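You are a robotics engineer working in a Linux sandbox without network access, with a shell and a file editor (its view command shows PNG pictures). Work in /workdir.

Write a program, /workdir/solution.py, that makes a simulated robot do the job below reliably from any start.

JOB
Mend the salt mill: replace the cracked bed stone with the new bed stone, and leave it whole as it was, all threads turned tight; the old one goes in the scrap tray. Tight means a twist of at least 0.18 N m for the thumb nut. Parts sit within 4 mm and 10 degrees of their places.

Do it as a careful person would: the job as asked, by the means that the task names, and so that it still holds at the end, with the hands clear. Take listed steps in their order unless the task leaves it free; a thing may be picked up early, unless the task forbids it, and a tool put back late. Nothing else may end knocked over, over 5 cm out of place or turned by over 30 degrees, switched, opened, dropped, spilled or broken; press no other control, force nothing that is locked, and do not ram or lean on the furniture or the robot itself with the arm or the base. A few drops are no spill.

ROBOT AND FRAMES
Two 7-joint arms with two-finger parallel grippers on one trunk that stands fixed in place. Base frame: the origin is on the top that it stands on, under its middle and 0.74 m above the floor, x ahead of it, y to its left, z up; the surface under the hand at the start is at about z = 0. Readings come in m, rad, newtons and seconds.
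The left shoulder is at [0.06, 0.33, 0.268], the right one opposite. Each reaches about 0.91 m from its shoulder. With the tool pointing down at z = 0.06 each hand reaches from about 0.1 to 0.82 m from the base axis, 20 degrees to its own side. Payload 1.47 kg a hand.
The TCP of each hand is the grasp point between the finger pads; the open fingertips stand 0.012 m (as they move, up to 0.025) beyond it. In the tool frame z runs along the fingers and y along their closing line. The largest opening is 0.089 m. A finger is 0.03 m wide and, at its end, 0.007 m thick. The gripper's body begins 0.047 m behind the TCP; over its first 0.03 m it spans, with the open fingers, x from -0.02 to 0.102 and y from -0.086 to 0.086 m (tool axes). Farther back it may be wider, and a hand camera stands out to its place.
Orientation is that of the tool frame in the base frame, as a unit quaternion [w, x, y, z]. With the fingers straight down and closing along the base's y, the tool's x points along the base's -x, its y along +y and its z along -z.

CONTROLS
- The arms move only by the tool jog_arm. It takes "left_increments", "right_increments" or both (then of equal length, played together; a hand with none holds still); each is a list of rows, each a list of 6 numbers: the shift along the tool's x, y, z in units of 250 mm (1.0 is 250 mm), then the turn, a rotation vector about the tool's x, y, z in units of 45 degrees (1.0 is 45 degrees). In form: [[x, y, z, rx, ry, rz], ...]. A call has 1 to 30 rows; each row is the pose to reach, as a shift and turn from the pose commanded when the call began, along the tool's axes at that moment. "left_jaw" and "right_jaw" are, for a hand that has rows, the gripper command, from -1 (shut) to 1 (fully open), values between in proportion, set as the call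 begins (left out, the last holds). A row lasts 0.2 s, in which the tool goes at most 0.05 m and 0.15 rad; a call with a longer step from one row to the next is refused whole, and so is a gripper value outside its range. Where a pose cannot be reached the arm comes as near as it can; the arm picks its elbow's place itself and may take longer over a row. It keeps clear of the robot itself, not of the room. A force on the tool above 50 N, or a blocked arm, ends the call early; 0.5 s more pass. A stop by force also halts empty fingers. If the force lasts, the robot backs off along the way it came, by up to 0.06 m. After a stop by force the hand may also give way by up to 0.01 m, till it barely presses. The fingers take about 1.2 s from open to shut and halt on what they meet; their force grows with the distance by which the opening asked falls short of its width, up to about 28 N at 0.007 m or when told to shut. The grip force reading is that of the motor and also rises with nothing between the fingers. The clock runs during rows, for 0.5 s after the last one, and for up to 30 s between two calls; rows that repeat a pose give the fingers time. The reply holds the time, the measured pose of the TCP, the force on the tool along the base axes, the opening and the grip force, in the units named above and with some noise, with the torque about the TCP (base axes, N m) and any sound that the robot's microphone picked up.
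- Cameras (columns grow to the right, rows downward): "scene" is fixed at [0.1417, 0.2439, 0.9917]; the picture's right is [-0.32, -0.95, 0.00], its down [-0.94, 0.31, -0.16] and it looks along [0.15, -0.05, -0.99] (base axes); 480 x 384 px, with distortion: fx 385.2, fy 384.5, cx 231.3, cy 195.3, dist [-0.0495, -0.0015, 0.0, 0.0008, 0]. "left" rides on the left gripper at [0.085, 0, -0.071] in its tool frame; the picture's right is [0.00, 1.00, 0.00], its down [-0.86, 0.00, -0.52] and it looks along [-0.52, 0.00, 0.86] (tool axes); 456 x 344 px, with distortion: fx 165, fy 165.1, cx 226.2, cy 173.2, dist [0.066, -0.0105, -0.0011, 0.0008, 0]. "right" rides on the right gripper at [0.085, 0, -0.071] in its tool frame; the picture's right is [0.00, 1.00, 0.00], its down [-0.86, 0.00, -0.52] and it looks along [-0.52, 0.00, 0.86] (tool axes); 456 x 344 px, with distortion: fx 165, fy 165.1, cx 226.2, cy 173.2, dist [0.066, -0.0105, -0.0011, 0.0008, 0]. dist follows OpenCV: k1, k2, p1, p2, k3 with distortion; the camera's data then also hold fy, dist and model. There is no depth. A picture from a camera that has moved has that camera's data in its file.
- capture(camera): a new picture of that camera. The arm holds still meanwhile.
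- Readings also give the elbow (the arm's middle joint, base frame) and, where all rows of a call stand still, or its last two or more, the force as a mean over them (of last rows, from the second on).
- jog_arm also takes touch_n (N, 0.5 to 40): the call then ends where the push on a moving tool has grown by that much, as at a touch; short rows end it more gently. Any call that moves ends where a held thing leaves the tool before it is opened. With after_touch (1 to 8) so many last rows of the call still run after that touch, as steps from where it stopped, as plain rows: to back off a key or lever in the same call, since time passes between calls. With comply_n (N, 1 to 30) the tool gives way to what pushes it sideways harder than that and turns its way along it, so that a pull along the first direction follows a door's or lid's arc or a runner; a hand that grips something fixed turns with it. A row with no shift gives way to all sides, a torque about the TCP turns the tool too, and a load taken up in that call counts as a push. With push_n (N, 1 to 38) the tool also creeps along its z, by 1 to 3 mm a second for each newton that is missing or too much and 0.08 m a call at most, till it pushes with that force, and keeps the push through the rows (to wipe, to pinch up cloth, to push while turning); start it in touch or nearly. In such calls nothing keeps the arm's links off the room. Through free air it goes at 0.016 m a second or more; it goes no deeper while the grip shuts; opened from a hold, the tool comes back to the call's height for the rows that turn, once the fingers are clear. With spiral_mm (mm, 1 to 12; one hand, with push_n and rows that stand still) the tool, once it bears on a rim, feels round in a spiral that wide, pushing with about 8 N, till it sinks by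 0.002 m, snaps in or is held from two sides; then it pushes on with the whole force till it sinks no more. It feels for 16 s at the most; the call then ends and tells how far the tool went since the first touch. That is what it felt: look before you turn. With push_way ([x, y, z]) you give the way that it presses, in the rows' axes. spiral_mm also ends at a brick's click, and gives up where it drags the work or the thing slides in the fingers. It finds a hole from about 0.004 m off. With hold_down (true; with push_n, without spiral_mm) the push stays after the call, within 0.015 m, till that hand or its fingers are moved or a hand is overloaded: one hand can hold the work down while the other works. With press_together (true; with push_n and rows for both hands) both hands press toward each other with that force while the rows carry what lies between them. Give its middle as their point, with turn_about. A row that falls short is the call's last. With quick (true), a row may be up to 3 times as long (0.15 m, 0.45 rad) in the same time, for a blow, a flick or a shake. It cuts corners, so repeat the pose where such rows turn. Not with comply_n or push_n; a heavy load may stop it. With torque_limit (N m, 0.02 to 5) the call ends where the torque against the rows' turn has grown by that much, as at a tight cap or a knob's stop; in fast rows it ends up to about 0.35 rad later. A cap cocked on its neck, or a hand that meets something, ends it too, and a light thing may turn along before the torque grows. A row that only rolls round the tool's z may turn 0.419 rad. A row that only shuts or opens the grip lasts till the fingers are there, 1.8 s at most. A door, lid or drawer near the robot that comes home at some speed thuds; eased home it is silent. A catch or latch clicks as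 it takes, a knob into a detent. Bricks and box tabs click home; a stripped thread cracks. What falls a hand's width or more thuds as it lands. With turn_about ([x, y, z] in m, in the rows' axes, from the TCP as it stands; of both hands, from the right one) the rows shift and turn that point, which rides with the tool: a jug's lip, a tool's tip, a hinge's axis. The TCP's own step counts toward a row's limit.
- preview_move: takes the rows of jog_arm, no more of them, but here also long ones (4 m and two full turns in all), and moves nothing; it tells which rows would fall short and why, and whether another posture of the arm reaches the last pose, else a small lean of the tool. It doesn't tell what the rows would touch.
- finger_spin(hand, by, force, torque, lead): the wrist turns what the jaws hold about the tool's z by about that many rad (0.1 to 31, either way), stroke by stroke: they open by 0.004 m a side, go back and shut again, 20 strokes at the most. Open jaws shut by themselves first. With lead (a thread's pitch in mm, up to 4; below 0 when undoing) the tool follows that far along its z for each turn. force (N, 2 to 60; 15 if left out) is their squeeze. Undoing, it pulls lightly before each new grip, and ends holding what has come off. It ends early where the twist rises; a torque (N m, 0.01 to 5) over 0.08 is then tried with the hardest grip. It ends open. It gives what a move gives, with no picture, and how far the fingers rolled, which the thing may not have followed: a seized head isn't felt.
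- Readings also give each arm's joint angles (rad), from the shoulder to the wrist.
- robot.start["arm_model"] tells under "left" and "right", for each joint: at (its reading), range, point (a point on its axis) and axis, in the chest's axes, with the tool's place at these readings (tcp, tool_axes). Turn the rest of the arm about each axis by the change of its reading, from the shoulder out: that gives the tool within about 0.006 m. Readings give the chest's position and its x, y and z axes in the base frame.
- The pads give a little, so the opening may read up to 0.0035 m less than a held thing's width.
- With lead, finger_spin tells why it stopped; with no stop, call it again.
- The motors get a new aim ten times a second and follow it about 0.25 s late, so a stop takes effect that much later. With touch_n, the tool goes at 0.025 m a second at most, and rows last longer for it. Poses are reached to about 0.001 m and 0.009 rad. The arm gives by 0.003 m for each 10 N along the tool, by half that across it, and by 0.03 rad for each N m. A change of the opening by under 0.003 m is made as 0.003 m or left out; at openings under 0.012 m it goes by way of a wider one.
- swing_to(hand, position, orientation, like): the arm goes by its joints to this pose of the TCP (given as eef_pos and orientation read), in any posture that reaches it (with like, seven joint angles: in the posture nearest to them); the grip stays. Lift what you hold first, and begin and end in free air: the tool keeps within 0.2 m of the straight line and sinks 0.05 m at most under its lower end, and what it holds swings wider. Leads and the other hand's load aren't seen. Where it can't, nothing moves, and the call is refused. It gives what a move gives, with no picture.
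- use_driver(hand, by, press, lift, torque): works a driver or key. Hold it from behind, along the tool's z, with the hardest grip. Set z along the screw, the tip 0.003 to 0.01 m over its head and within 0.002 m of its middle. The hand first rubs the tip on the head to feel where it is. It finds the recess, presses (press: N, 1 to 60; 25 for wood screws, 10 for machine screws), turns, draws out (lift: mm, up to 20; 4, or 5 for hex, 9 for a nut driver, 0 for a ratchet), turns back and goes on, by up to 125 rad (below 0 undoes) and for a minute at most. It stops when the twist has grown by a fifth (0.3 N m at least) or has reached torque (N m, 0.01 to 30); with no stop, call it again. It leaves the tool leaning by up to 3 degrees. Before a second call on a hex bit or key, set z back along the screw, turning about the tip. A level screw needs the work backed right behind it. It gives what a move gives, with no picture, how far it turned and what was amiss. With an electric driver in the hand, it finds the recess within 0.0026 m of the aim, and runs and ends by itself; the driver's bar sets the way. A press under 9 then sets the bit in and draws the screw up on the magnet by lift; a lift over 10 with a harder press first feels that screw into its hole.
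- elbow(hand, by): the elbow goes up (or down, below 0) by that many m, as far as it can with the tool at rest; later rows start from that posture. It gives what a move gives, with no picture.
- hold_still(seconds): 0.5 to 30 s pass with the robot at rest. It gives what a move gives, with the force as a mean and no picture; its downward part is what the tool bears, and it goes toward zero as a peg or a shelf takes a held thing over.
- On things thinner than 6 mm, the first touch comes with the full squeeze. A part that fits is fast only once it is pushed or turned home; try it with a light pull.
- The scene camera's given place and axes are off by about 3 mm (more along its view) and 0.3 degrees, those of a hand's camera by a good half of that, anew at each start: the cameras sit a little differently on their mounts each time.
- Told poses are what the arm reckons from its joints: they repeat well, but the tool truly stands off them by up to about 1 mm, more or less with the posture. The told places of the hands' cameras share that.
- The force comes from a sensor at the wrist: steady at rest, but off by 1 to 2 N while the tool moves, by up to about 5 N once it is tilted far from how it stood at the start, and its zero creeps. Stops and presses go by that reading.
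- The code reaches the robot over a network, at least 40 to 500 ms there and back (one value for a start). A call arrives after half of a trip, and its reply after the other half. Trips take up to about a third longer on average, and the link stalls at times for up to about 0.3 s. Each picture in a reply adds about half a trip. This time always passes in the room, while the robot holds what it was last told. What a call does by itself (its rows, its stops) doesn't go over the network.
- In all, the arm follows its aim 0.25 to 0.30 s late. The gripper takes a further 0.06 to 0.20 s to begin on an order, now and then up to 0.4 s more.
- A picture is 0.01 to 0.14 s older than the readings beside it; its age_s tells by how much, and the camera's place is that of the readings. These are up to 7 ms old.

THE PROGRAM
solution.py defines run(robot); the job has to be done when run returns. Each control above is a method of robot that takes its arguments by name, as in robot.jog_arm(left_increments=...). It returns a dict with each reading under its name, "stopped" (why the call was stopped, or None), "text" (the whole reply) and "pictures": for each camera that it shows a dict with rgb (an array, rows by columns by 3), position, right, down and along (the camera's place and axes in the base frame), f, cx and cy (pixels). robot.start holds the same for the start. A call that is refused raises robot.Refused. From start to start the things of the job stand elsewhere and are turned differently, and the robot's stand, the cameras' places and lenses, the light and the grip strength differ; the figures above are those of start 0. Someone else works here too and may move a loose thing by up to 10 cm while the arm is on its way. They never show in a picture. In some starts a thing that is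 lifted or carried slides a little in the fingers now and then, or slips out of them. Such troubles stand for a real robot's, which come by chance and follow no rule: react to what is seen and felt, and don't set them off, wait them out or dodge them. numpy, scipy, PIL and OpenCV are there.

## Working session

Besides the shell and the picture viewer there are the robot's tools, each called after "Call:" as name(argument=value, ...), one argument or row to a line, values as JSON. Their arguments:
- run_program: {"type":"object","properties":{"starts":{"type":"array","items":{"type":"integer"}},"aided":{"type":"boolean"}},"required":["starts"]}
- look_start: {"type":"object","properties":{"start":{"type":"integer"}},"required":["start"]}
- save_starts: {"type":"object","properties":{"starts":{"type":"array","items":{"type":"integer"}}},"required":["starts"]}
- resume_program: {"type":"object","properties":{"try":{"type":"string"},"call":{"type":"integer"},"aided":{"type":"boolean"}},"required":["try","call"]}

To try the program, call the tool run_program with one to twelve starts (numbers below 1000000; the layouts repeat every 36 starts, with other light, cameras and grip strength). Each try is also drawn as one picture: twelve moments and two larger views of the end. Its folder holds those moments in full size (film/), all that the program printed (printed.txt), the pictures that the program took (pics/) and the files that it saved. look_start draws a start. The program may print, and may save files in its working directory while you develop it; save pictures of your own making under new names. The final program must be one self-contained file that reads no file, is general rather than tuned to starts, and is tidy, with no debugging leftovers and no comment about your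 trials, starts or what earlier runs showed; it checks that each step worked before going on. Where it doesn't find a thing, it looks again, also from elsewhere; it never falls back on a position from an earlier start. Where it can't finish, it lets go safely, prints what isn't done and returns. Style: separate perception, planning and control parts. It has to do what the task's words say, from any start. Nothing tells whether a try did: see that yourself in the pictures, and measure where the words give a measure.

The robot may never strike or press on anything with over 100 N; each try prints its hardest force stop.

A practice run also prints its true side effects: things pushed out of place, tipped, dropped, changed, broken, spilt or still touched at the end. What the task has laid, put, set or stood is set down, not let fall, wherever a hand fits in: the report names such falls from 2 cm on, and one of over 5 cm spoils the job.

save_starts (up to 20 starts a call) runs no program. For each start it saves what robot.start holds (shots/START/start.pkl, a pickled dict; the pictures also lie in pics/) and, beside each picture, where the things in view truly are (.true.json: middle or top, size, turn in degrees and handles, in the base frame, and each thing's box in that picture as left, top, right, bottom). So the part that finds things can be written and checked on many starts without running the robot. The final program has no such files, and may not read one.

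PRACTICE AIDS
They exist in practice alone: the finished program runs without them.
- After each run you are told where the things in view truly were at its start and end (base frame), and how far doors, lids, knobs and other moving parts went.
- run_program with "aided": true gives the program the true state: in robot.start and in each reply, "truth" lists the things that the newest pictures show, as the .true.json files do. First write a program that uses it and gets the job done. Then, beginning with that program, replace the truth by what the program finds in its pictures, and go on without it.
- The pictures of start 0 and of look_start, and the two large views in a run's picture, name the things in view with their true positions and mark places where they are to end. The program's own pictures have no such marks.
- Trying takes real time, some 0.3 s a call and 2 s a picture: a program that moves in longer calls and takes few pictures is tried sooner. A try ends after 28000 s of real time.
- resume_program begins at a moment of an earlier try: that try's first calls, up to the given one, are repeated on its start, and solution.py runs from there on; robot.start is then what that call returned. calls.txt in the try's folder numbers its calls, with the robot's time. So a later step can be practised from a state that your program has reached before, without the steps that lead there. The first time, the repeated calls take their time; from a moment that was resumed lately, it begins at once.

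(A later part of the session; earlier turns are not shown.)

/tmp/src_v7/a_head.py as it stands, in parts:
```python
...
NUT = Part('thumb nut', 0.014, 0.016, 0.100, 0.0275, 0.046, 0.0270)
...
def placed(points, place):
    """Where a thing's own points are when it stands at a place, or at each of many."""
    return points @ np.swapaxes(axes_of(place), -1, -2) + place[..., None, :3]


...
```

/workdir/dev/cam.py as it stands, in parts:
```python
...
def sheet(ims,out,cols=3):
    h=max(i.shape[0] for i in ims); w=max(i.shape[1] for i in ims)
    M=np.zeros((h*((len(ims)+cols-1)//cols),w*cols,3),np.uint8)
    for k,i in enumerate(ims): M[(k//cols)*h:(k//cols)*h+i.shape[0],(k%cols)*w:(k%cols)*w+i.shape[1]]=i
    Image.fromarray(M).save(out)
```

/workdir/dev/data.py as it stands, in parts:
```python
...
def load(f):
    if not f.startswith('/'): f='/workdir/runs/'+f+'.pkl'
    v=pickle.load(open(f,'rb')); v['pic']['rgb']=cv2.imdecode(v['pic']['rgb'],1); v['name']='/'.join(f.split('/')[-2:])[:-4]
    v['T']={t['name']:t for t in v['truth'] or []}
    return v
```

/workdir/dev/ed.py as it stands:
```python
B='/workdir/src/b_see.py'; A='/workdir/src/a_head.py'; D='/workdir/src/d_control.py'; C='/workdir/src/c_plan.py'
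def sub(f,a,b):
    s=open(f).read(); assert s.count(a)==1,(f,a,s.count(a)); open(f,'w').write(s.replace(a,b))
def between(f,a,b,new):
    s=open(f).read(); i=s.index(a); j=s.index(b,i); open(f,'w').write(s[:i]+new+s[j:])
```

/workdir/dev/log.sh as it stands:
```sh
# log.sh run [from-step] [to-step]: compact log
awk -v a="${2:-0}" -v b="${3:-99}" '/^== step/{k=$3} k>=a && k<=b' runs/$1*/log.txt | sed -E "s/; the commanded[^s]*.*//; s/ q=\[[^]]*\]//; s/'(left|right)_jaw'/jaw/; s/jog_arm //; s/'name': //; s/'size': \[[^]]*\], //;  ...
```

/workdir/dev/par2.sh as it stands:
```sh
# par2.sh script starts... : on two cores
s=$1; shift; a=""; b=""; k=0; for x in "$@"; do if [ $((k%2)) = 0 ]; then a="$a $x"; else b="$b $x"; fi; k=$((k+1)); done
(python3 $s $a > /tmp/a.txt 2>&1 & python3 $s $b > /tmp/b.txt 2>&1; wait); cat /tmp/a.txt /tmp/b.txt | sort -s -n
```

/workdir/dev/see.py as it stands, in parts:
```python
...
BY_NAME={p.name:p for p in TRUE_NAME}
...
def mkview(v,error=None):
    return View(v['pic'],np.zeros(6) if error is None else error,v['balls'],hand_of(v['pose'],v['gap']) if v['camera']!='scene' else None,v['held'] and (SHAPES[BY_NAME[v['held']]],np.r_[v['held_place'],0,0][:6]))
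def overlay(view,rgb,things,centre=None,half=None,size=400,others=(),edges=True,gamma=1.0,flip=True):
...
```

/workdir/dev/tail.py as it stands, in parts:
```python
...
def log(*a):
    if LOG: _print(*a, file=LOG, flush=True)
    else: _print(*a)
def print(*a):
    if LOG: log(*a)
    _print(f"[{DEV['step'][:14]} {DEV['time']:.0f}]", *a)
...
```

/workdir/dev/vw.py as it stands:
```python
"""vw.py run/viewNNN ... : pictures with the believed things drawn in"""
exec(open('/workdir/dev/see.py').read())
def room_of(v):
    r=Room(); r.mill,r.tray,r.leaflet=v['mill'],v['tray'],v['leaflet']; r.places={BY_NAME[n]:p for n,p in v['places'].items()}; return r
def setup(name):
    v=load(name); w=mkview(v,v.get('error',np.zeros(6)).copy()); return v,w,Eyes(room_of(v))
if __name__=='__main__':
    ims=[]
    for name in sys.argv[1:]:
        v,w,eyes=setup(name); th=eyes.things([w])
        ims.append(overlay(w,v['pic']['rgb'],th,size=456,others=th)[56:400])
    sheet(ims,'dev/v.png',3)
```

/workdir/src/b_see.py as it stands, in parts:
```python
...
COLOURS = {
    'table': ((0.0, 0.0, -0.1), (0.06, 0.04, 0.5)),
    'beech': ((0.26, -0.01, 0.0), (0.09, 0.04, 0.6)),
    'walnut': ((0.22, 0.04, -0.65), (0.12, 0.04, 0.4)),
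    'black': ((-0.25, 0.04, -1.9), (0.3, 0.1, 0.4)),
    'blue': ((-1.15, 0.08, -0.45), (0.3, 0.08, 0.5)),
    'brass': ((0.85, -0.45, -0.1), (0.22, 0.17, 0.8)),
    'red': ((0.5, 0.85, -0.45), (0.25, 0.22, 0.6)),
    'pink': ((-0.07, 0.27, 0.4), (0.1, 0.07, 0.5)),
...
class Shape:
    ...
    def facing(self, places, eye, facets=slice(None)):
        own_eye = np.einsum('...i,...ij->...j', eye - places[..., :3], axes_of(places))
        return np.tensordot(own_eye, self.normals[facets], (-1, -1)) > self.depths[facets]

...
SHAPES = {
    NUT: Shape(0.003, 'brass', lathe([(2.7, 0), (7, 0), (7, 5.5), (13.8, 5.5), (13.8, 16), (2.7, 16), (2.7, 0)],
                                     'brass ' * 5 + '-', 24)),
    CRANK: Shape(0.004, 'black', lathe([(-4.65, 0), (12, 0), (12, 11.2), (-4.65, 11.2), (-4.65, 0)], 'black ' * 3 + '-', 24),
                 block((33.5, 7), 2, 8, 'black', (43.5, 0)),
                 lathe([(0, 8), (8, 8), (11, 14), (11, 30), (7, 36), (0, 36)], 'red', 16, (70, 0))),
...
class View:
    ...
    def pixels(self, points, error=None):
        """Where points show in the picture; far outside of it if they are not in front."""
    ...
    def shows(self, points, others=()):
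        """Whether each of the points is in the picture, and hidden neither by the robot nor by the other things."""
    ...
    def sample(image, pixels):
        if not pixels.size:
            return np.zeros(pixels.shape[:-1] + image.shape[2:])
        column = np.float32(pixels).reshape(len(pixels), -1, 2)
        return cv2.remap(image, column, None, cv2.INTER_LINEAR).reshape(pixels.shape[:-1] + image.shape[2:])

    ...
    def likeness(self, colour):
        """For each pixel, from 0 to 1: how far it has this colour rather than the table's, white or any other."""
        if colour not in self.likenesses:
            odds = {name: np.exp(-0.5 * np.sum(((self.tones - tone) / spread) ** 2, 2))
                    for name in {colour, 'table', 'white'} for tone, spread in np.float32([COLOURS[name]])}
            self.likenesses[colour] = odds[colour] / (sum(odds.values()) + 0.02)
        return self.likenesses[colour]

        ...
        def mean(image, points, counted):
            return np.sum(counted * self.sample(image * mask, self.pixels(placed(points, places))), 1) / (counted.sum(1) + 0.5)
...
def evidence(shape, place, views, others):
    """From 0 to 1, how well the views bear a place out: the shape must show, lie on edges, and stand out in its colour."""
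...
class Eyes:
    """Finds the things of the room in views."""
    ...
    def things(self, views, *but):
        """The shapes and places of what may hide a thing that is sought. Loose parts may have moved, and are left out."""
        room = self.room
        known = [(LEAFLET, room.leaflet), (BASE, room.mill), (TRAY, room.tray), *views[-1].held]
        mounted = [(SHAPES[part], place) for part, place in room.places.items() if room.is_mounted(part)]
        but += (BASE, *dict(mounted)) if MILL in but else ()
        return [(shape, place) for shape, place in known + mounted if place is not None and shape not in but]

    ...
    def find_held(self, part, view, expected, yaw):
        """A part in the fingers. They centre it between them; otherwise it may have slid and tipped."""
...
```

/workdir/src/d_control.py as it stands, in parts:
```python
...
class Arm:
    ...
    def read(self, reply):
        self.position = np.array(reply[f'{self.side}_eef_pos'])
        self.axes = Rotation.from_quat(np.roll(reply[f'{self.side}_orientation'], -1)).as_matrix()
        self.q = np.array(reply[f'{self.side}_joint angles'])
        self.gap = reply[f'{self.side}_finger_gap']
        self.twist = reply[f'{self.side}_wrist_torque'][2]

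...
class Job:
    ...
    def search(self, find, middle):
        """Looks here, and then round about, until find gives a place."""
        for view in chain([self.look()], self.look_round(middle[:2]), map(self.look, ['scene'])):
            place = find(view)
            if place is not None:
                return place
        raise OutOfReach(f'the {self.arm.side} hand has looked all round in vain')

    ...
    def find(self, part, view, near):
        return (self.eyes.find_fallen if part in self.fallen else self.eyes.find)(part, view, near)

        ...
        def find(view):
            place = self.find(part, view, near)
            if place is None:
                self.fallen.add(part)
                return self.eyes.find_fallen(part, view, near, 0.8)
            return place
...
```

Call:
run_program(
  starts=[22,31,12,28,34,29],
  aided=true,
)

```text
start 22: the program ran to its end; ended at 909 s after 626 calls; force stops 0; side effects: none; picture: runs/058_start22/film.png
truly, at the start (base frame, m): new bed stone middle [0.185, 0.162, 0.01], turned 106.0 degrees; runner stone middle [0.34, 0.25, 0.056], turned -90.0 degrees; wooden hopper middle [0.34, 0.25, 0.057], turned -90.0 degrees; mill crank middle [0.34, 0.215, 0.106], turned -90.0 degrees; thumb nut middle [0.34, 0.25, 0.108], turned -90.0 degrees; scrap top [0.341, -0.197, 0.004], turned -70.0 degrees; leaflet middle [0.538, 0.232, 0.133], turned -87.0 degrees; salt crock middle [0.62, 0.52, 0.059], turned -90.0 degrees; scrap tray middle [0.341, -0.197, 0.01], turned -70.0 degrees
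truly, at the end (base frame, m): new bed stone middle [0.185, 0.162, 0.01], turned 106.0 degrees; wooden hopper middle [0.34, 0.25, 0.057], turned -90.0 degrees; mill crank middle [0.34, 0.215, 0.105], turned -89.0 degrees; thumb nut middle [0.252, 0.029, 0.008], turned 142.0 degrees; scrap top [0.341, -0.197, 0.004], turned -70.0 degrees; scrap tray middle [0.341, -0.197, 0.01], turned -70.0 degrees; leaflet middle [0.54, 0.233, 0.133], turned -87.0 degrees
[put thumb nut  161] PUT thumb nut leaflet [429. 156.] 0.03
[get thumb nut  250] Mishap: the thumb nut could not be reached.
[put thumb nut  442] Mishap: the thumb nut could not be reached.
[put thumb nut  562] Mishap: the thumb nut could not be reached.
[put thumb nut  616] Mishap: the thumb nut could not be reached.
[put thumb nut  667] Mishap: the thumb nut could not be reached.
[put thumb nut  722] Mishap: the thumb nut could not be reached.
[put thumb nut  776] Mishap: the thumb nut could not be reached.
[put thumb nut  898] no spot body
[get thumb nut  909] DONE at 908.6 s, real 1076 s, cpu 251 s, calls 626

start 31: the program ran to its end; ended at 436 s after 249 calls; force stops 0; side effects: none; picture: runs/058_start31/film.png
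truly, at the start (base frame, m): new bed stone middle [0.042, 0.098, 0.01], turned -64.0 degrees; runner stone middle [0.11, -0.1, 0.056], turned 90.0 degrees; wooden hopper middle [0.11, -0.1, 0.057], turned 90.0 degrees; mill crank middle [0.11, -0.065, 0.106], turned 90.0 degrees; thumb nut middle [0.11, -0.1, 0.108], turned 90.0 degrees; scrap top [0.231, 0.107, 0.004], turned 88.0 degrees; scrap tray middle [0.231, 0.107, 0.01], turned 88.0 degrees
truly, at the end (base frame, m): new bed stone middle [0.042, 0.098, 0.01], turned -64.0 degrees; runner stone middle [0.11, -0.1, 0.056], turned 90.0 degrees; wooden hopper middle [0.11, -0.1, 0.057], turned 90.0 degrees; mill crank middle [0.11, -0.065, 0.105], turned 91.0 degrees; thumb nut middle [0.273, -0.056, 0.008], turned -39.0 degrees; scrap top [0.231, 0.112, 0.004], turned 89.0 degrees; scrap tray middle [0.231, 0.112, 0.01], turned 89.0 degrees; leaflet middle [-0.16, 0.005, 0.133], turned 90.0 degrees
[put thumb nut  164] PUT thumb nut leaflet [ -54. -173.] 0.03
[put thumb nut  239] PUT thumb nut mill [185. -50.] 0.03
[put thumb nut  306] Mishap: the thumb nut left the fingers.
[put thumb nut  424] no spot body
[get thumb nut  436] DONE at 435.9 s, real 536 s, cpu 78 s, calls 249

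start 12: the program ran to its end; ended at 596 s after 386 calls; force stops 0; side effects: none; picture: runs/058_start12/film.png
truly, at the start (base frame, m): new bed stone middle [0.155, 0.083, 0.01], turned -120.0 degrees; runner stone middle [0.24, 0.25, 0.056], turned -90.0 degrees; wooden hopper middle [0.24, 0.25, 0.057], turned -90.0 degrees; mill crank middle [0.24, 0.215, 0.106], turned -90.0 degrees; thumb nut middle [0.24, 0.25, 0.108], turned -90.0 degrees; scrap top [0.146, -0.042, 0.004], turned -173.0 degrees; leaflet middle [0.521, 0.098, 0.133], turned -85.0 degrees; salt crock middle [0.52, 0.52, 0.059], turned -90.0 degrees
truly, at the end (base frame, m): new bed stone middle [0.155, 0.083, 0.01], turned -120.0 degrees; wooden hopper middle [0.24, 0.25, 0.057], turned -90.0 degrees; mill crank middle [0.24, 0.215, 0.105], turned -89.0 degrees; thumb nut middle [0.33, 0.09, 0.008], turned 180.0 degrees; scrap top [0.146, -0.042, 0.004], turned -173.0 degrees; leaflet middle [0.521, 0.098, 0.133], turned -85.0 degrees; scrap tray middle [0.146, -0.042, 0.01], turned -173.0 degrees; herb crock middle [0.52, -0.32, 0.059], turned -90.0 degrees
[put thumb nut  143] PUT thumb nut leaflet [409.  51.] 0.03
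[put thumb nut  237] PUT thumb nut mill [212. 343.] 0.012
[get thumb nut  255] Mishap: the arm fell short of a pose.
[get thumb nut  290] Mishap: the arm fell short of a pose.
[get thumb nut  313] Mishap: the arm fell short of a pose.
[get thumb nut  357] Mishap: the right arm has no clear way to where it is needed.
[put thumb nut  514] PUT thumb nut tray [208.  38.] 0.012
[put thumb nut  584] no spot body
[get thumb nut  596] DONE at 596.2 s, real 699 s, cpu 101 s, calls 386

start 28: the program ran to its end; ended at 714 s after 451 calls; force stops 0; side effects: none; picture: runs/058_start28/film.png
truly, at the start (base frame, m): new bed stone middle [0.144, -0.171, 0.01], turned 101.0 degrees; runner stone middle [0.134, 0.064, 0.056], turned -45.0 degrees; wooden hopper middle [0.134, 0.064, 0.057], turned -45.0 degrees; mill crank middle [0.159, 0.039, 0.106], turned -45.0 degrees; thumb nut middle [0.134, 0.064, 0.108], turned -45.0 degrees; scrap top [0.35, -0.155, 0.004], turned 164.0 degrees; leaflet middle [0.504, 0.092, 0.133], turned -45.0 degrees; scrap tray middle [0.35, -0.155, 0.01], turned 164.0 degrees
truly, at the end (base frame, m): new bed stone middle [0.144, -0.171, 0.01], turned 101.0 degrees; runner stone middle [0.134, 0.064, 0.056], turned -45.0 degrees; wooden hopper middle [0.134, 0.064, 0.057], turned -45.0 degrees; mill crank middle [0.159, 0.039, 0.105], turned -44.0 degrees; thumb nut middle [0.31, 0.011, 0.008], turned 130.0 degrees; scrap top [0.35, -0.155, 0.004], turned 164.0 degrees; leaflet middle [0.504, 0.092, 0.133], turned -45.0 degrees; scrap tray middle [0.35, -0.155, 0.01], turned 164.0 degrees
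[put thumb nut  136] Mishap: the thumb nut left the fingers.
[put thumb nut  164] Mishap: the thumb nut left the fingers.
[get thumb nut  296] Mishap: the thumb nut left the fingers.
[put thumb nut  355] Mishap: the thumb nut left the fingers.
[put thumb nut  381] PUT thumb nut mill [169. -33.] 0.03
[put thumb nut  477] PUT thumb nut tray [ 269. -162.] 0.03
[get thumb nut  582] Mishap: the thumb nut could not be reached.
[put thumb nut  705] no spot body
[get thumb nut  714] DONE at 714.4 s, real 854 s, cpu 154 s, calls 451

start 34: the program ran to its end; ended at 537 s after 308 calls; force stops 1, the hardest at 50 N; side effects: none; picture: runs/058_start34/film.png
truly, at the start (base frame, m): new bed stone middle [0.233, 0.002, 0.01], turned -61.0 degrees; runner stone middle [0.417, 0.219, 0.056], turned -135.0 degrees; wooden hopper middle [0.417, 0.219, 0.057], turned -135.0 degrees; mill crank middle [0.393, 0.195, 0.106], turned -135.0 degrees; thumb nut middle [0.417, 0.219, 0.108], turned -135.0 degrees; scrap top [0.13, 0.136, 0.004], turned 63.0 degrees; leaflet middle [0.549, 0.04, 0.133], turned -123.0 degrees
truly, at the end (base frame, m): new bed stone middle [0.233, 0.002, 0.01], turned -61.0 degrees; runner stone middle [0.417, 0.219, 0.056], turned -135.0 degrees; wooden hopper middle [0.417, 0.219, 0.057], turned -135.0 degrees; mill crank middle [0.392, 0.194, 0.105], turned -134.0 degrees; thumb nut middle [0.522, 0.348, 0.008], turned 30.0 degrees; scrap top [0.13, 0.136, 0.004], turned 63.0 degrees; leaflet middle [0.549, 0.04, 0.133], turned -123.0 degrees; salt crock middle [0.806, 0.212, 0.059], turned -135.0 degrees
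[put thumb nut  147] PUT thumb nut leaflet [579. 286.] 0.012
[put thumb nut  212] PUT thumb nut mill [428. 334.] 0.012
[put thumb nut  266] PUT thumb nut tray [135.  48.] 0.03
[get thumb nut  355] Mishap: the thumb nut could not be reached.
[put thumb nut  526] no spot body
[get thumb nut  536] DONE at 536.5 s, real 644 s, cpu 106 s, calls 308

start 29: the program ran to its end; ended at 583 s after 318 calls; force stops 1, the hardest at 90 N; side effects: none; picture: runs/058_start29/film.png
truly, at the start (base frame, m): new bed stone middle [0.35, 0.244, 0.01], turned 71.0 degrees; runner stone middle [0.24, 0.25, 0.056], turned -90.0 degrees; wooden hopper middle [0.24, 0.25, 0.057], turned -90.0 degrees; mill crank middle [0.24, 0.215, 0.106], turned -90.0 degrees; thumb nut middle [0.24, 0.25, 0.108], turned -90.0 degrees; scrap top [0.155, 0.079, 0.004], turned -81.0 degrees; leaflet middle [0.527, -0.02, 0.133], turned -91.0 degrees; scrap tray middle [0.155, 0.079, 0.01], turned -81.0 degrees; salt crock middle [0.52, 0.52, 0.059], turned -90.0 degrees
truly, at the end (base frame, m): new bed stone middle [0.35, 0.244, 0.01], turned 71.0 degrees; wooden hopper middle [0.24, 0.25, 0.057], turned -90.0 degrees; mill crank middle [0.24, 0.215, 0.105], turned -89.0 degrees; thumb nut middle [0.332, 0.091, 0.008], turned -150.0 degrees; scrap top [0.155, 0.079, 0.004], turned -81.0 degrees; leaflet middle [0.527, -0.02, 0.133], turned -91.0 degrees; scrap tray middle [0.155, 0.079, 0.01], turned -81.0 degrees
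[put thumb nut  179] PUT thumb nut leaflet [411.  55.] 0.03
[put thumb nut  327] PUT thumb nut mill [318. 191.] 0.012
[put thumb nut  409] Mishap: the arm was stopped on its way.
[put thumb nut  420] PUT thumb nut tray [149.   5.] 0.03
[put thumb nut  571] no spot body
[get thumb nut  583] DONE at 582.9 s, real 692 s, cpu 115 s, calls 318
```

```bash
cd /workdir; for r in 058_start29 058_start34; do sh dev/log.sh $r | grep -v "preview" | grep -B7 -A2 -i "above 50\|force on the tool\|blocked\|hardest" | cut -c1-230 | head -30; echo ======; done; grep -l "leant\|hardest press" runs/058*/log.txt
```

```text
        view 27
      find thumb nut -> [331.5, 90.0, 0.0, 129.4, 0.0, 0.0] ev 0.86 0.1s
   399.9 r n=1  p=[0.3319, 0.0899, 0.0575] yaw=129 F=[0.1, 1.0, 0.5] Tz=-0.01 g=0.0456
   402.1 r n=7 {'touch_n': 5.0} p=[0.3313, 0.0902, 0.0266] yaw=129 F=[0.1, 1.0, 0.5] Tz=0.0 g=0.0456
   403.8 r n=1 {jaw: -1.0} p=[0.3312, 0.0902, 0.0267] yaw=129 F=[0.0, 1.0, 0.8] Tz=0.0 g=0.0277
   405.6 r n=5  p=[0.3317, 0.0895, 0.1673] yaw=129 F=[0.0, 0.8, -0.3] Tz=0.0 g=0.0277
   407.4 r n=3  p=[0.222, 0.0247, 0.1674] yaw=120 F=[-0.1, 0.9, -0.3] Tz=-0.01 g=0.0277
   409.4 r n=3  p=[0.2222, 0.0239, 0.045] yaw=120 F=[0.3, 1.0, 1.3] Tz=-0.01 g=0.0277  row 3 (right hand): the force on the tool passed its limit at 90 N (the readings are from after the stop)
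Mishap: the arm was stopped on its way.
   412.8 r n=13  p=[0.2226, 0.0245, 0.1664] yaw=120 F=[0.0, 0.8, -0.4] Tz=-0.01 g=0.0277 
======
      find thumb nut -> [522.1, 348.3, 0.0, -174.0, 0.0, 0.0] ev 0.86 0.1s
   200.2 l n=1  p=[0.5217, 0.3492, 0.0572] yaw=-69 F=[-0.3, 0.1, 0.0] Tz=0.02 g=0.0456
   202.3 l n=7 {'touch_n': 5.0} p=[0.5228, 0.3481, 0.0268] yaw=-69 F=[-0.1, -0.1, 0.1] Tz=0.01 g=0.0456
   203.8 l n=1 {jaw: -1.0} p=[0.5228, 0.3482, 0.027] yaw=-69 F=[-0.2, 0.1, 0.6] Tz=0.02 g=0.0277
   205.5 l n=5  p=[0.5221, 0.3482, 0.1673] yaw=-69 F=[0.0, -0.2, -0.5] Tz=0.01 g=0.0277
   207.5 l n=3  p=[0.4281, 0.3343, 0.1667] yaw=-90 F=[0.1, 0.3, -0.6] Tz=0.01 g=0.0277
   209.0 l n=3  p=[0.4288, 0.3326, 0.0396] yaw=-90 F=[0.2, -0.1, -0.7] Tz=-0.01 g=0.0277
   210.1 l n=1 {jaw: -0.2} p=[0.4281, 0.3328, 0.0392] yaw=-90 F=[0.2, -0.1, 0.4] Tz=0.01 g=0.0315  row 1 (left hand): the force on the tool passed its limit at 50 N (the readings are from after the stop)
   211.6 l n=3  p=[0.4282, 0.3327, 0.1673] yaw=-90 F=[-0.1, 0.1, -0.3] Tz=-0.01 g=0.0315 
PUT thumb nut mill [428. 334.] 0.012
======
```

```bash
cd /workdir; sh dev/log.sh 058_start22 3 4 | grep "push_n\|touch_n': 2\|find\|Mishap\|PUT\|== step" | cut -c1-170 | head -50
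```

```text
== step 3 get thumb nut leaflet at 160.8 s, real 241 s, cpu 41 s, calls 73
      find_fallen thumb nut -> [429.4, 152.6, 0.0, -78.7, 0.0, 0.0] ev 0.82 1.8s
   171.7 l n=16 {'touch_n': 2.0} p=[0.4256, 0.1457, 0.0429] yaw=60 F=[-0.1, -0.4, 0.9] Tz=0.0 g=0.0 row 15 (left hand): TOUCH
   176.0 l n=18 {'push_n': 4.0} p=[0.395, 0.116, 0.0281] yaw=60 F=[1.4, 2.2, 5.5] Tz=-0.02 g=0.0
      find_fallen thumb nut -> [430.0, 156.4, 0.0, -78.7, 0.0, 0.0] ev 0.81 2.1s
   188.8 l n=16 {'touch_n': 2.0} p=[0.4259, 0.1489, 0.0426] yaw=60 F=[-0.2, -0.1, 0.6] Tz=-0.01 g=0.0 row 15 (left hand): TOUCH
   193.0 l n=18 {'push_n': 4.0} p=[0.3957, 0.1197, 0.0282] yaw=60 F=[1.6, 2.3, 5.9] Tz=0.0 g=0.0
      find_fallen thumb nut -> [430.7, 159.9, 0.0, -78.7, 0.0, 0.0] ev 0.79 2.1s
   206.7 l n=17 {'touch_n': 2.0} p=[0.4269, 0.1522, 0.0422] yaw=60 F=[-0.2, -0.1, 0.7] Tz=-0.01 g=0.0 row 16 (left hand): TOUCH
   210.9 l n=18 {'push_n': 4.0} p=[0.3964, 0.122, 0.028] yaw=60 F=[1.4, 2.0, 6.4] Tz=0.0 g=0.0
      find_fallen thumb nut -> [430.5, 164.6, 0.0, -78.7, 0.0, 0.0] ev 0.82 2.0s
   223.6 l n=16 {'touch_n': 2.0} p=[0.4266, 0.1564, 0.0425] yaw=60 F=[-0.3, -0.5, 0.6] Tz=-0.01 g=0.0 row 15 (left hand): TOUCH
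   227.8 l n=18 {'push_n': 4.0} p=[0.3964, 0.128, 0.0281] yaw=60 F=[1.6, 3.5, 8.2] Tz=0.0 g=0.0
      find_fallen thumb nut -> [430.3, 168.1, 0.0, -78.7, 0.0, 0.0] ev 0.80 2.1s
   241.4 l n=16 {'touch_n': 2.0} p=[0.4269, 0.1603, 0.0424] yaw=60 F=[0.0, -0.3, 1.0] Tz=0.0 g=0.0 row 15 (left hand): TOUCH
   245.7 l n=18 {'push_n': 4.0} p=[0.3972, 0.1309, 0.0281] yaw=60 F=[2.2, 3.1, 7.5] Tz=-0.02 g=0.0
      find_fallen thumb nut -> [430.7, 173.5, 0.0, -78.7, 0.0, 0.0] ev 0.81 2.0s
Mishap: the thumb nut could not be reached.
   259.3 l n=16 {'touch_n': 2.0} p=[0.4241, 0.1669, 0.0401] yaw=90 F=[-0.8, 0.0, 1.3] Tz=0.0 g=0.0 row 16 (left hand): TOUCH
   263.6 l n=18 {'push_n': 4.0} p=[0.3886, 0.1312, 0.0256] yaw=90 F=[0.1, 0.3, 0.2] Tz=0.0 g=0.0
      find_fallen thumb nut -> [431.5, 168.1, 4.4, 340.6, 0.0, 39.0] ev 0.79 3.3s
   277.9 l n=18 {'touch_n': 2.0} p=[0.4304, 0.1633, 0.0403] yaw=60 F=[-0.3, 0.0, 1.0] Tz=0.0 g=0.0 row 18 (left hand): TOUCH
   282.2 l n=18 {'push_n': 4.0} p=[0.3964, 0.1289, 0.0402] yaw=60 F=[1.6, 0.8, 3.8] Tz=0.0 g=0.0
      find_fallen thumb nut -> [400.2, 135.4, 4.4, 327.1, 0.0, 39.0] ev 0.83 1.7s
      find_fallen thumb nut -> [395.8, 128.0, 0.0, -32.9, 0.0, 0.0] ev 0.86 3.9s
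      find_fallen thumb nut -> [405.1, 132.0, 13.8, 290.1, 0.0, 90.0] ev 0.56 2.5s
      find_fallen thumb nut -> [402.9, 129.6, 4.4, 287.4, 0.0, 39.0] ev 0.77 2.2s
      find_fallen thumb nut -> [241.2, 24.9, 0.0, -72.9, 0.0, 0.0] ev 0.83 1.6s
      find_fallen thumb nut -> [252.4, 24.2, 13.8, 264.6, 0.0, 90.0] ev 0.64 2.3s
      find_fallen thumb nut -> None ev 0.47 4.0s
      find_fallen thumb nut -> [250.4, 24.8, 4.4, 269.6, 0.0, 39.0] ev 0.83 2.1s
      find_fallen thumb nut -> [249.2, 26.2, 4.4, 278.7, 0.0, 39.0] ev 0.85 1.9s
      find_fallen thumb nut -> [241.0, 27.5, 0.0, -80.9, 0.0, 0.0] ev 0.83 1.7s
      find_fallen thumb nut -> [242.0, 27.1, 0.0, -80.9, 0.0, 0.0] ev 0.66 3.7s
      find_held thumb nut -> None ev 0.33 0.1s
== step 4 put thumb nut mill at 407.9 s, real 501 s, cpu 93 s, calls 226
      find thumb nut -> [287.0, 62.9, 0.0, -80.9, 0.0, 0.0] ev 0.82 0.1s
      find thumb nut -> None ev 0.00 0.3s
      find thumb nut -> [286.9, 63.0, 0.0, -80.9, 0.0, 0.0] ev 0.82 0.2s
      find thumb nut -> None ev 0.00 0.2s
      find thumb nut -> [286.8, 63.1, 0.0, -80.9, 0.0, 0.0] ev 0.82 0.1s
      find thumb nut -> None ev 0.00 0.3s
      find thumb nut -> [286.6, 63.2, 0.0, -80.9, 0.0, 0.0] ev 0.82 0.2s
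      find thumb nut -> None ev 0.00 0.2s
      find thumb nut -> [286.8, 63.1, 0.0, -80.9, 0.0, 0.0] ev 0.82 0.1s
      find thumb nut -> None ev 0.00 0.2s
      find thumb nut -> [287.0, 62.9, 0.0, -80.9, 0.0, 0.0] ev 0.82 0.1s
Mishap: the thumb nut could not be reached.
      find_fallen thumb nut -> [295.9, 60.3, 4.4, 253.9, 0.0, 39.0] ev 0.84 2.2s
      find_fallen thumb nut -> None ev 0.40 2.0s
```

```bash
cd /workdir; export OMP_NUM_THREADS=1 OPENBLAS_NUM_THREADS=1; sh dev/log.sh 058_start22 4 4 | cut -c1-150 | head -22; n=$(sh dev/log.sh 058_start22 4 4 | grep -m1 view | awk '{print $2}'); python3 dev/vw.py $(for k in 0 1 2; do printf "058_start22/view%03d " $((n+k)); done) $(for k in 6 5 4; do printf "058_start22/view%03d " $((n-k)); done)
```

```text
== step 4 put thumb nut mill at 407.9 s, real 501 s, cpu 93 s, calls 226
   409.1 l n=1 {jaw: 0.04} p=[0.288, 0.0638, 0.1668] yaw=-21 F=[0.3, 0.0, 0.3] Tz=-0.01 g=0.0462
        view 29
      find thumb nut -> [287.0, 62.9, 0.0, -80.9, 0.0, 0.0] ev 0.82 0.1s
   410.6 l n=2  p=[0.2868, 0.063, 0.0976] yaw=-21 F=[0.1, 0.3, 0.4] Tz=-0.01 g=0.0462
   413.0 l n=9 {'touch_n': 5.0} p=[0.287, 0.0628, 0.0573] yaw=-21 F=[0.0, 0.1, 0.6] Tz=-0.01 g=0.0462
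        view 30
      seek -> None ev 0.37 0.2s
      find thumb nut -> None ev 0.00 0.3s
   414.7 l n=3  p=[0.2865, 0.0629, 0.1673] yaw=-21 F=[0.1, 0.2, 0.3] Tz=-0.02 g=0.0462
        view 31
      find thumb nut -> [286.9, 63.0, 0.0, -80.9, 0.0, 0.0] ev 0.82 0.2s
   416.3 l n=1 {jaw: 0.04} p=[0.2865, 0.063, 0.167] yaw=-21 F=[0.1, -0.1, 0.2] Tz=-0.01 g=0.0462
   417.5 l n=2  p=[0.287, 0.0634, 0.0966] yaw=-21 F=[0.2, 0.2, 0.8] Tz=-0.01 g=0.0462
   419.7 l n=8 {'touch_n': 5.0} p=[0.287, 0.0631, 0.0565] yaw=-21 F=[-0.2, 0.3, 0.6] Tz=-0.01 g=0.0462
        view 32
      seek -> None ev 0.36 0.0s
      find thumb nut -> None ev 0.00 0.2s
   421.3 l n=3  p=[0.287, 0.063, 0.1673] yaw=-21 F=[-0.2, -0.1, 0.4] Tz=-0.01 g=0.0462
        view 33
      find thumb nut -> [286.8, 63.1, 0.0, -80.9, 0.0, 0.0] ev 0.82 0.1s
   422.9 l n=1 {jaw: 0.04} p=[0.2871, 0.0629, 0.1671] yaw=-21 F=[-0.3, -0.1, 0.3] Tz=-0.02 g=0.0462
```

View /workdir/dev/v.png

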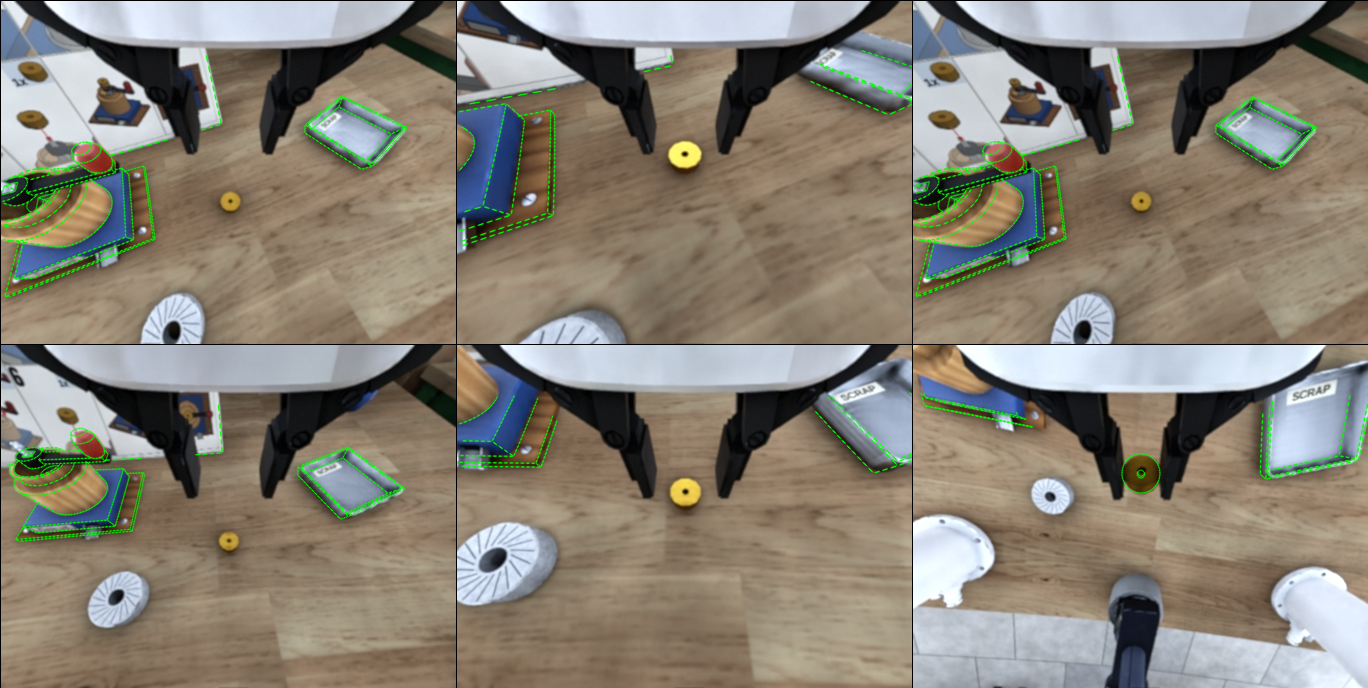

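```bash
cd /workdir; export OMP_NUM_THREADS=1 OPENBLAS_NUM_THREADS=1; cat > dev/t28.py <<'E'
"""tones of each part's main colour in stored views, and how well the colour model covers them"""
exec(open('/workdir/dev/vw.py').read().split("if __name__")[0])
import re
out=[]
for f in sorted(glob.glob('/workdir/runs/05*/log.txt'))[int(sys.argv[1])::2]:
    n=None
    for l in open(f):
        m=re.match(r'\s+view (\d+)',l)
        if m: n=int(m[1])
        m=re.match(r'\s+(find|find_held) (.*) -> (\[.*\]|None) ev (\S+)',l)
        if m and n:
            name=f.split('/')[-2]+'/view%03d'%n; v=load(name); part=BY_NAME[m[2]]; sh=SHAPES[part]
            if m[3]=='None': p=v['held_place'] if m[1]=='find_held' else v['places'].get(m[2])
            else: p=np.array(eval(m[3])); p=np.r_[p[:3]/1000,np.radians(p[3:])]
            if p is None: continue
            w=mkview(v,v['error']); eyes=Eyes(room_of(v)); sp,fa=sh.specks[sh.main_colour]; sp=placed(sp[sh.facing(p,w.eye,fa)],p); sp=sp[w.shows(sp,[(sh,p),*eyes.things([w],sh)])]
            if len(sp)<5: continue
            px=w.pixels(sp); out.append((part.name,m[1],name,m[3]!='None',float(m[4]),w.sample(w.tones,px),w.sample(w.likeness(sh.main_colour),px).mean()))
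pickle.dump(out,open(f'/tmp/tones{sys.argv[1]}.pkl','wb'))
E
timeout 560 sh dev/par2.sh dev/t28.py 0 1; python3 - <<'E'
import pickle,numpy as np
np.set_printoptions(precision=2,suppress=True)
o=pickle.load(open('/tmp/tones0.pkl','rb'))+pickle.load(open('/tmp/tones1.pkl','rb'))
for part in sorted({x[0] for x in o}):
    a=[x for x in o if x[0]==part]; print(part,len(a),'likeness pct 1,5,50',np.percentile([x[6] for x in a],[1,5,50]),'ev',np.percentile([x[4] for x in a if x[3]],[1,5,50]),'none',sum(not x[3] for x in a))
    seen=set()
    for x in sorted(a,key=lambda x:x[6]):
        if x[6]<0.55 and (x[2][:-8],x[1]) not in seen and len(seen)<(12 if 'nut' in part else 4): seen.add((x[2][:-8],x[1])); print('   ',x[1],x[2],x[3],x[4],'%.2f'%x[6],np.median(x[5],0))
E
```

```text
cracked bed stone 32 likeness pct 1,5,50 [0.75 0.77 0.93] ev [0.76 0.77 0.86] none 0
crank 105 likeness pct 1,5,50 [0.68 0.71 0.89] ev [0.62 0.68 0.82] none 0
hopper 104 likeness pct 1,5,50 [0.7  0.74 0.86] ev [0.56 0.65 0.76] none 0
new bed stone 80 likeness pct 1,5,50 [0.95 0.96 0.97] ev [0.64 0.83 0.89] none 0
runner stone 102 likeness pct 1,5,50 [0.8  0.85 0.96] ev [0.63 0.66 0.76] none 0
thumb nut 187 likeness pct 1,5,50 [0.2  0.25 0.78] ev [0.35 0.8  0.87] none 14
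    find 058_start22/view056 False 0.0 0.19 [ 1.1  -1.12  1.13]
    find_held 058_start22/view114 False 0.35 0.22 [ 1.15 -0.79  0.94]
```

```bash
cd /workdir; python3 - <<'E'
import pickle,numpy as np,cv2
np.set_printoptions(precision=2,suppress=True)
o=pickle.load(open('/tmp/tones0.pkl','rb'))+pickle.load(open('/tmp/tones1.pkl','rb'))
a=[x for x in o if x[0]=='thumb nut']; T=np.vstack([x[5] for x in a])
for lo in np.arange(-2.5,1.6,0.4):
    t=T[(T[:,2]>lo)&(T[:,2]<=lo+0.4)]
    if len(t): print('%.1f'%(lo+0.2),len(t),np.percentile(t[:,0],[10,50,90]),np.percentile(t[:,1],[10,50,90]))
for x in a:
    if not x[3] and x[1]=='find_held' or x[3] and x[4]<0.7: print(x[1],x[2],x[4],'%.2f'%x[6],np.median(x[5],0))
E
```

```text
-2.3 138 [-0.29 -0.03  0.45] [-0.12  0.05  0.22]
-1.9 130 [-0.16  0.54  1.04] [-0.41 -0.07  0.13]
-1.5 518 [0.56 0.84 1.15] [-0.45 -0.23 -0.  ]
-1.1 954 [0.35 0.7  1.17] [-0.53 -0.29 -0.08]
-0.7 761 [0.34 0.86 1.02] [-0.58 -0.46 -0.14]
-0.3 801 [0.51 0.92 0.99] [-0.54 -0.49 -0.32]
0.1 755 [0.86 0.95 1.07] [-0.57 -0.5  -0.44]
0.5 236 [0.89 0.95 1.03] [-0.67 -0.6  -0.51]
0.9 405 [0.88 0.96 1.12] [-0.73 -0.64 -0.55]
1.3 234 [1.03 1.25 1.3 ] [-1.22 -1.06 -0.63]
find 056_start469/view034 0.0 0.70 [ 0.97 -0.7   0.85]
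find 058_start28/view027 0.0 0.68 [ 0.9  -0.45 -0.28]
find_held 058_start22/view028 0.33 0.27 [ 1.16 -0.85  1.07]
find_held 058_start22/view050 0.35 0.34 [ 1.18 -0.81  1.13]
find_held 058_start22/view109 0.48 0.37 [ 1.22 -0.72  0.94]
find_held 058_start22/view114 0.35 0.22 [ 1.15 -0.79  0.94]
```

```bash
cd /workdir; export OMP_NUM_THREADS=1 OPENBLAS_NUM_THREADS=1; python3 - <<'E'
exec(open('/workdir/dev/ed.py').read())
sub(B,"""    'brass': ((0.85, -0.45, -0.1), (0.22, 0.17, 0.8)),
""","""    'brass': ((0.85, -0.45, -0.1), (0.22, 0.17, 0.8), (1.0, -0.85, 1.2), (0.35, 0.25, 0.45)),      # matt, and glinting
""")
sub(B,"""            odds = {name: np.exp(-0.5 * np.sum(((self.tones - tone) / spread) ** 2, 2))
                    for name in {colour, 'table', 'white'} for tone, spread in np.float32([COLOURS[name]])}
""","""            odds = {name: sum(np.exp(-0.5 * np.sum(((self.tones - tone) / spread) ** 2, 2))
                              for tone, spread in np.float32(COLOURS[name]).reshape(-1, 2, 3))
                    for name in {colour, 'table', 'white'}}
""")
E
cat > dev/t29.py <<'E'
exec(open('/workdir/dev/vw.py').read().split("if __name__")[0])
ims=[]
for name in sys.argv[1:]:
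    v,w,eyes=setup(name); sh=SHAPES[NUT]
    if v['held']: e=v['held_place']; p=eyes.find_held(NUT,w,e,v['pose'][3])
    else: e=v['places']['thumb nut']; p=eyes.find(NUT,w,e)
    print(name,v['step'],e.round(3),None if p is None else (p.round(3),round(float(evidence(sh,p,[w],eyes.things([w],sh))),2)))
    ims.append(overlay(w,v['pic']['rgb'],[(sh,e if p is None else p)],centre=e[:3],half=0.06,size=300))
sheet(ims,'dev/v.png',5)
E
python3 dev/t29.py 056_start469/view034 058_start28/view027 058_start22/view030 058_start22/view028 058_start22/view114; grep -A12 "view 34" runs/056_start469/log.txt | cut -c1-130 | grep "find\|seek\|view"; grep -B3 -A8 "view 27$" runs/058_start28/log.txt | cut -c1-130
```

```text
056_start469/view034 screw the thumb nut tight [ 0.273 -0.058  0.     0.141  0.     0.   ] (array([ 0.31 , -0.116,  0.   ,  0.141,  0.   ,  0.   ]), 0.86)
058_start28/view027 put thumb nut mill [ 0.31   0.011  0.    -2.699  0.     0.   ] (array([ 0.352,  0.042,  0.   , -2.699,  0.   ,  0.   ]), 0.86)
058_start22/view030 put thumb nut mill [ 0.287  0.063  0.    -1.412  0.     0.   ] (array([ 0.288,  0.062,  0.   , -1.412,  0.   ,  0.   ]), 0.82)
058_start22/view028 get thumb nut leaflet [ 0.287  0.065  0.14  -1.412 -0.002 -0.001] (array([ 0.287,  0.064,  0.139, -1.412,  0.   ,  0.   ]), 0.88)
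058_start22/view114 get thumb nut body [ 0.252  0.028  0.141 -2.085 -0.001 -0.002] (array([ 0.252,  0.028,  0.14 , -2.085,  0.   ,  0.   ]), 0.87)
        view 34
      seek -> [309.5, -116.4, 0.0, -11.4, 0.0, 0.0] ev 0.86 0.1s
      find thumb nut -> [309.5, -116.4, 0.0, 8.1, 0.0, 0.0] ev 0.00 0.2s
        view 35
      find thumb nut -> [309.7, -116.4, 0.0, 8.1, 0.0, 0.0] ev 0.85 0.1s
      find thumb nut -> [309.8, 11.2, 0.0, -154.6, 0.0, 0.0] ev 0.81 0.1s
   332.4 jog_arm r n=2  p=[0.3097, 0.0118, 0.0977] yaw=-65 F=[0.1, 1.1, 0.4] Tz=0.03 g=0.0464 q=[0.6, 0.1, 0.4, 2.4, -0.0, 0.7, -1
   334.8 jog_arm r n=9 {'touch_n': 5.0} p=[0.3101, 0.0111, 0.0569] yaw=-65 F=[0.2, 0.6, 0.5] Tz=0.02 g=0.0464 q=[0.6, 0.2, 0.4, 2.
        view 27
      seek -> [352.3, 42.0, 0.0, 65.2, 0.0, 0.0] ev 0.86 0.2s
      find thumb nut -> [352.3, 42.0, 0.0, -154.6, 0.0, 0.0] ev 0.00 0.2s
   336.4 jog_arm r n=3  p=[0.3098, 0.011, 0.1668] yaw=-65 F=[-0.2, 0.9, 0.1] Tz=0.0 g=0.0464 q=[0.5, -0.1, 0.4, 2.3, 0.0, 0.9, -1.
   339.9 jog_arm r n=12 {'right_jaw': 0.04} p=[0.3529, 0.0423, 0.1666] yaw=26 F=[-0.4, 0.5, 0.1] Tz=0.02 g=0.0464 q=[0.6, 0.1, 0.3
   341.0 jog_arm r n=2  p=[0.3518, 0.0422, 0.0973] yaw=26 F=[-0.4, 0.3, 0.1] Tz=0.02 g=0.0464 q=[0.6, 0.2, 0.3, 2.2, -0.1, 0.7, -2
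   343.4 jog_arm r n=9 {'touch_n': 5.0} p=[0.3522, 0.0417, 0.0568] yaw=25 F=[0.0, 0.6, 0.2] Tz=0.01 g=0.0464 q=[0.6, 0.3, 0.3, 2.2
        view 28
      find thumb nut -> [351.9, 41.8, 0.0, -154.6, 0.0, 0.0] ev 0.84 0.2s
```

View /workdir/dev/v.png

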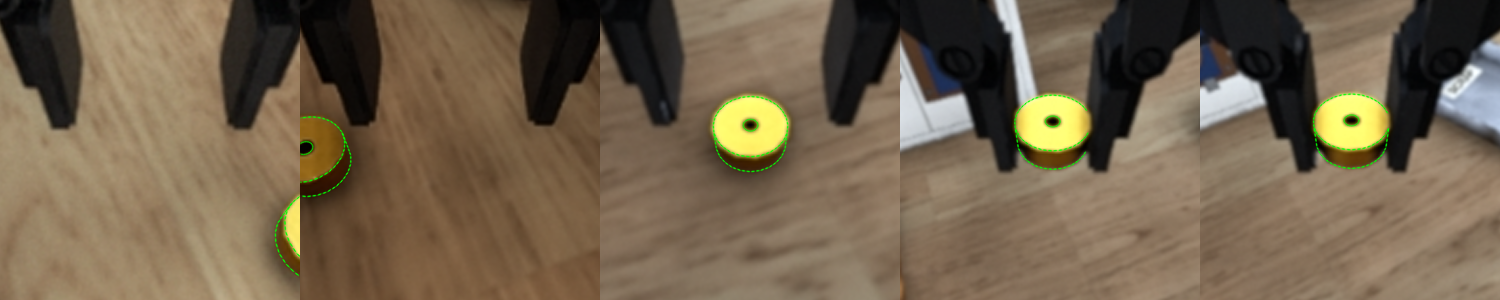

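```bash
cd /workdir; cat > dev/drags.py <<'E'
import re,sys,glob,numpy as np
for f in sorted(sum([glob.glob(f'/workdir/runs/{r}*/log.txt') for r in sys.argv[1:]],[])):
    last=None; pend=None
    for l in open(f):
        m=re.match(r'\s+find\S* (.*) -> (\[.*\])',l)
        if m:
            p=np.array(eval(m[2]))
            if pend is not None: print(f.split('/')[-2],m[1],'roll',last[5],'->',p[5],'moved %.0f'%np.linalg.norm(p[:2]-last[:2]),'off %.0f'%np.linalg.norm(t[:2]-last[:2]),'sank %.0f'%(t[2]-pend[2])); pend=None
            last=p
        if "'touch_n': 2.0" in l: t=1000*np.array(eval(re.search(r'p=(\[.*?\])',l)[1]))
        if "'push_n': 4.0" in l: pend=1000*np.array(eval(re.search(r'p=(\[.*?\])',l)[1]))
E
python3 dev/drags.py 04 05 | cut -c1-100 | head -60
```

```text
045_start127 hopper roll 90.0 -> 89.5 moved 10 off 39 sank 8
045_start127 hopper roll 89.5 -> 107.6 moved 27 off 40 sank 4
045_start127 hopper roll 107.6 -> 90.0 moved 5 off 38 sank 15
045_start127 hopper roll 90.0 -> 90.0 moved 1 off 40 sank 14
045_start127 hopper roll 90.0 -> 90.0 moved 1 off 40 sank 15
045_start127 hopper roll 90.0 -> 90.0 moved 0 off 41 sank 15
045_start127 hopper roll 90.0 -> 90.0 moved 4 off 37 sank 15
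045_start127 hopper roll 90.0 -> 90.0 moved 3 off 41 sank 16
045_start127 hopper roll 90.0 -> 90.0 moved 2 off 40 sank 14
045_start127 hopper roll 90.0 -> 90.0 moved 6 off 40 sank 15
045_start127 hopper roll 90.0 -> 90.0 moved 2 off 40 sank 16
045_start127 hopper roll 90.0 -> 90.0 moved 5 off 40 sank 16
045_start127 hopper roll 90.0 -> 90.0 moved 4 off 38 sank 16
045_start127 hopper roll 90.0 -> 90.0 moved 8 off 40 sank 15
045_start127 hopper roll 90.0 -> 90.0 moved 5 off 41 sank 16
045_start127 hopper roll 90.0 -> 90.0 moved 2 off 40 sank 15
045_start127 hopper roll 90.0 -> 90.0 moved 7 off 37 sank 15
045_start127 hopper roll 90.0 -> 90.0 moved 10 off 39 sank 16
045_start127 hopper roll 90.0 -> 90.0 moved 10 off 41 sank 17
045_start127 hopper roll 90.0 -> 103.2 moved 6 off 41 sank 17
045_start127 hopper roll 103.2 -> 90.0 moved 56 off 39 sank 17
045_start127 hopper roll 90.0 -> 90.0 moved 53 off 23 sank 16
045_start127 hopper roll 90.0 -> 90.0 moved 6 off 40 sank 17
045_start127 hopper roll 90.0 -> 90.0 moved 7 off 41 sank 16
045_start127 hopper roll 90.0 -> 109.3 moved 8 off 40 sank 16
045_start127 hopper roll 109.3 -> 90.0 moved 6 off 38 sank 17
045_start127 hopper roll 90.0 -> 90.0 moved 5 off 40 sank 16
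045_start127 hopper roll 90.0 -> 90.0 moved 3 off 40 sank 17
045_start127 hopper roll 90.0 -> 90.0 moved 8 off 41 sank 17
045_start127 hopper roll 90.0 -> 90.0 moved 8 off 40 sank 18
049_start14 hopper roll 0.0 -> 0.0 moved 52 off 17 sank 9
049_start14 hopper roll 0.0 -> 0.0 moved 53 off 16 sank 14
049_start14 hopper roll 0.0 -> 0.0 moved 1 off 17 sank 7
049_start14 hopper roll 0.0 -> 0.0 moved 5 off 18 sank 7
049_start14 hopper roll 0.0 -> 0.0 moved 1 off 18 sank 6
049_start14 hopper roll 0.0 -> 0.0 moved 9 off 17 sank 7
049_start14 hopper roll 0.0 -> 0.0 moved 51 off 17 sank 11
050_start17 hopper roll 90.0 -> 122.0 moved 46 off 38 sank 10
050_start17 hopper roll 122.0 -> 122.0 moved 6 off 30 sank 27
050_start17 hopper roll 122.0 -> 90.0 moved 61 off 30 sank 22
056_start418 thumb nut roll 39.0 -> 0.0 moved 12 off 13 sank 14
058_start12 thumb nut roll 0.0 -> 39.0 moved 9 off 8 sank 15
058_start12 thumb nut roll 39.0 -> 0.0 moved 55 off 5 sank -0
058_start12 thumb nut roll 0.0 -> 0.0 moved 34 off 0 sank -10
058_start12 thumb nut roll 0.0 -> 0.0 moved 46 off 8 sank 0
058_start12 thumb nut roll 0.0 -> 0.0 moved 13 off 8 sank 16
058_start12 thumb nut roll 0.0 -> 0.0 moved 4 off 8 sank 16
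058_start12 thumb nut roll 0.0 -> 0.0 moved 6 off 8 sank 15
058_start12 thumb nut roll 0.0 -> 39.0 moved 10 off 8 sank 15
058_start12 thumb nut roll 39.0 -> 39.0 moved 52 off 4 sank 0
058_start22 thumb nut roll 0.0 -> 0.0 moved 4 off 8 sank 15
058_start22 thumb nut roll 0.0 -> 0.0 moved 4 off 9 sank 14
058_start22 thumb nut roll 0.0 -> 0.0 moved 5 off 9 sank 14
058_start22 thumb nut roll 0.0 -> 0.0 moved 4 off 9 sank 14
058_start22 thumb nut roll 0.0 -> 0.0 moved 5 off 9 sank 14
058_start22 thumb nut roll 0.0 -> 39.0 moved 5 off 9 sank 14
058_start22 thumb nut roll 39.0 -> 39.0 moved 45 off 5 sank 0
058_start28 thumb nut roll 39.0 -> 39.0 moved 55 off 5 sank -0
058_start28 thumb nut roll 0.0 -> 39.0 moved 5 off 8 sank 15
058_start29 thumb nut roll 39.0 -> 180.0 moved 48 off 5 sank -0
```

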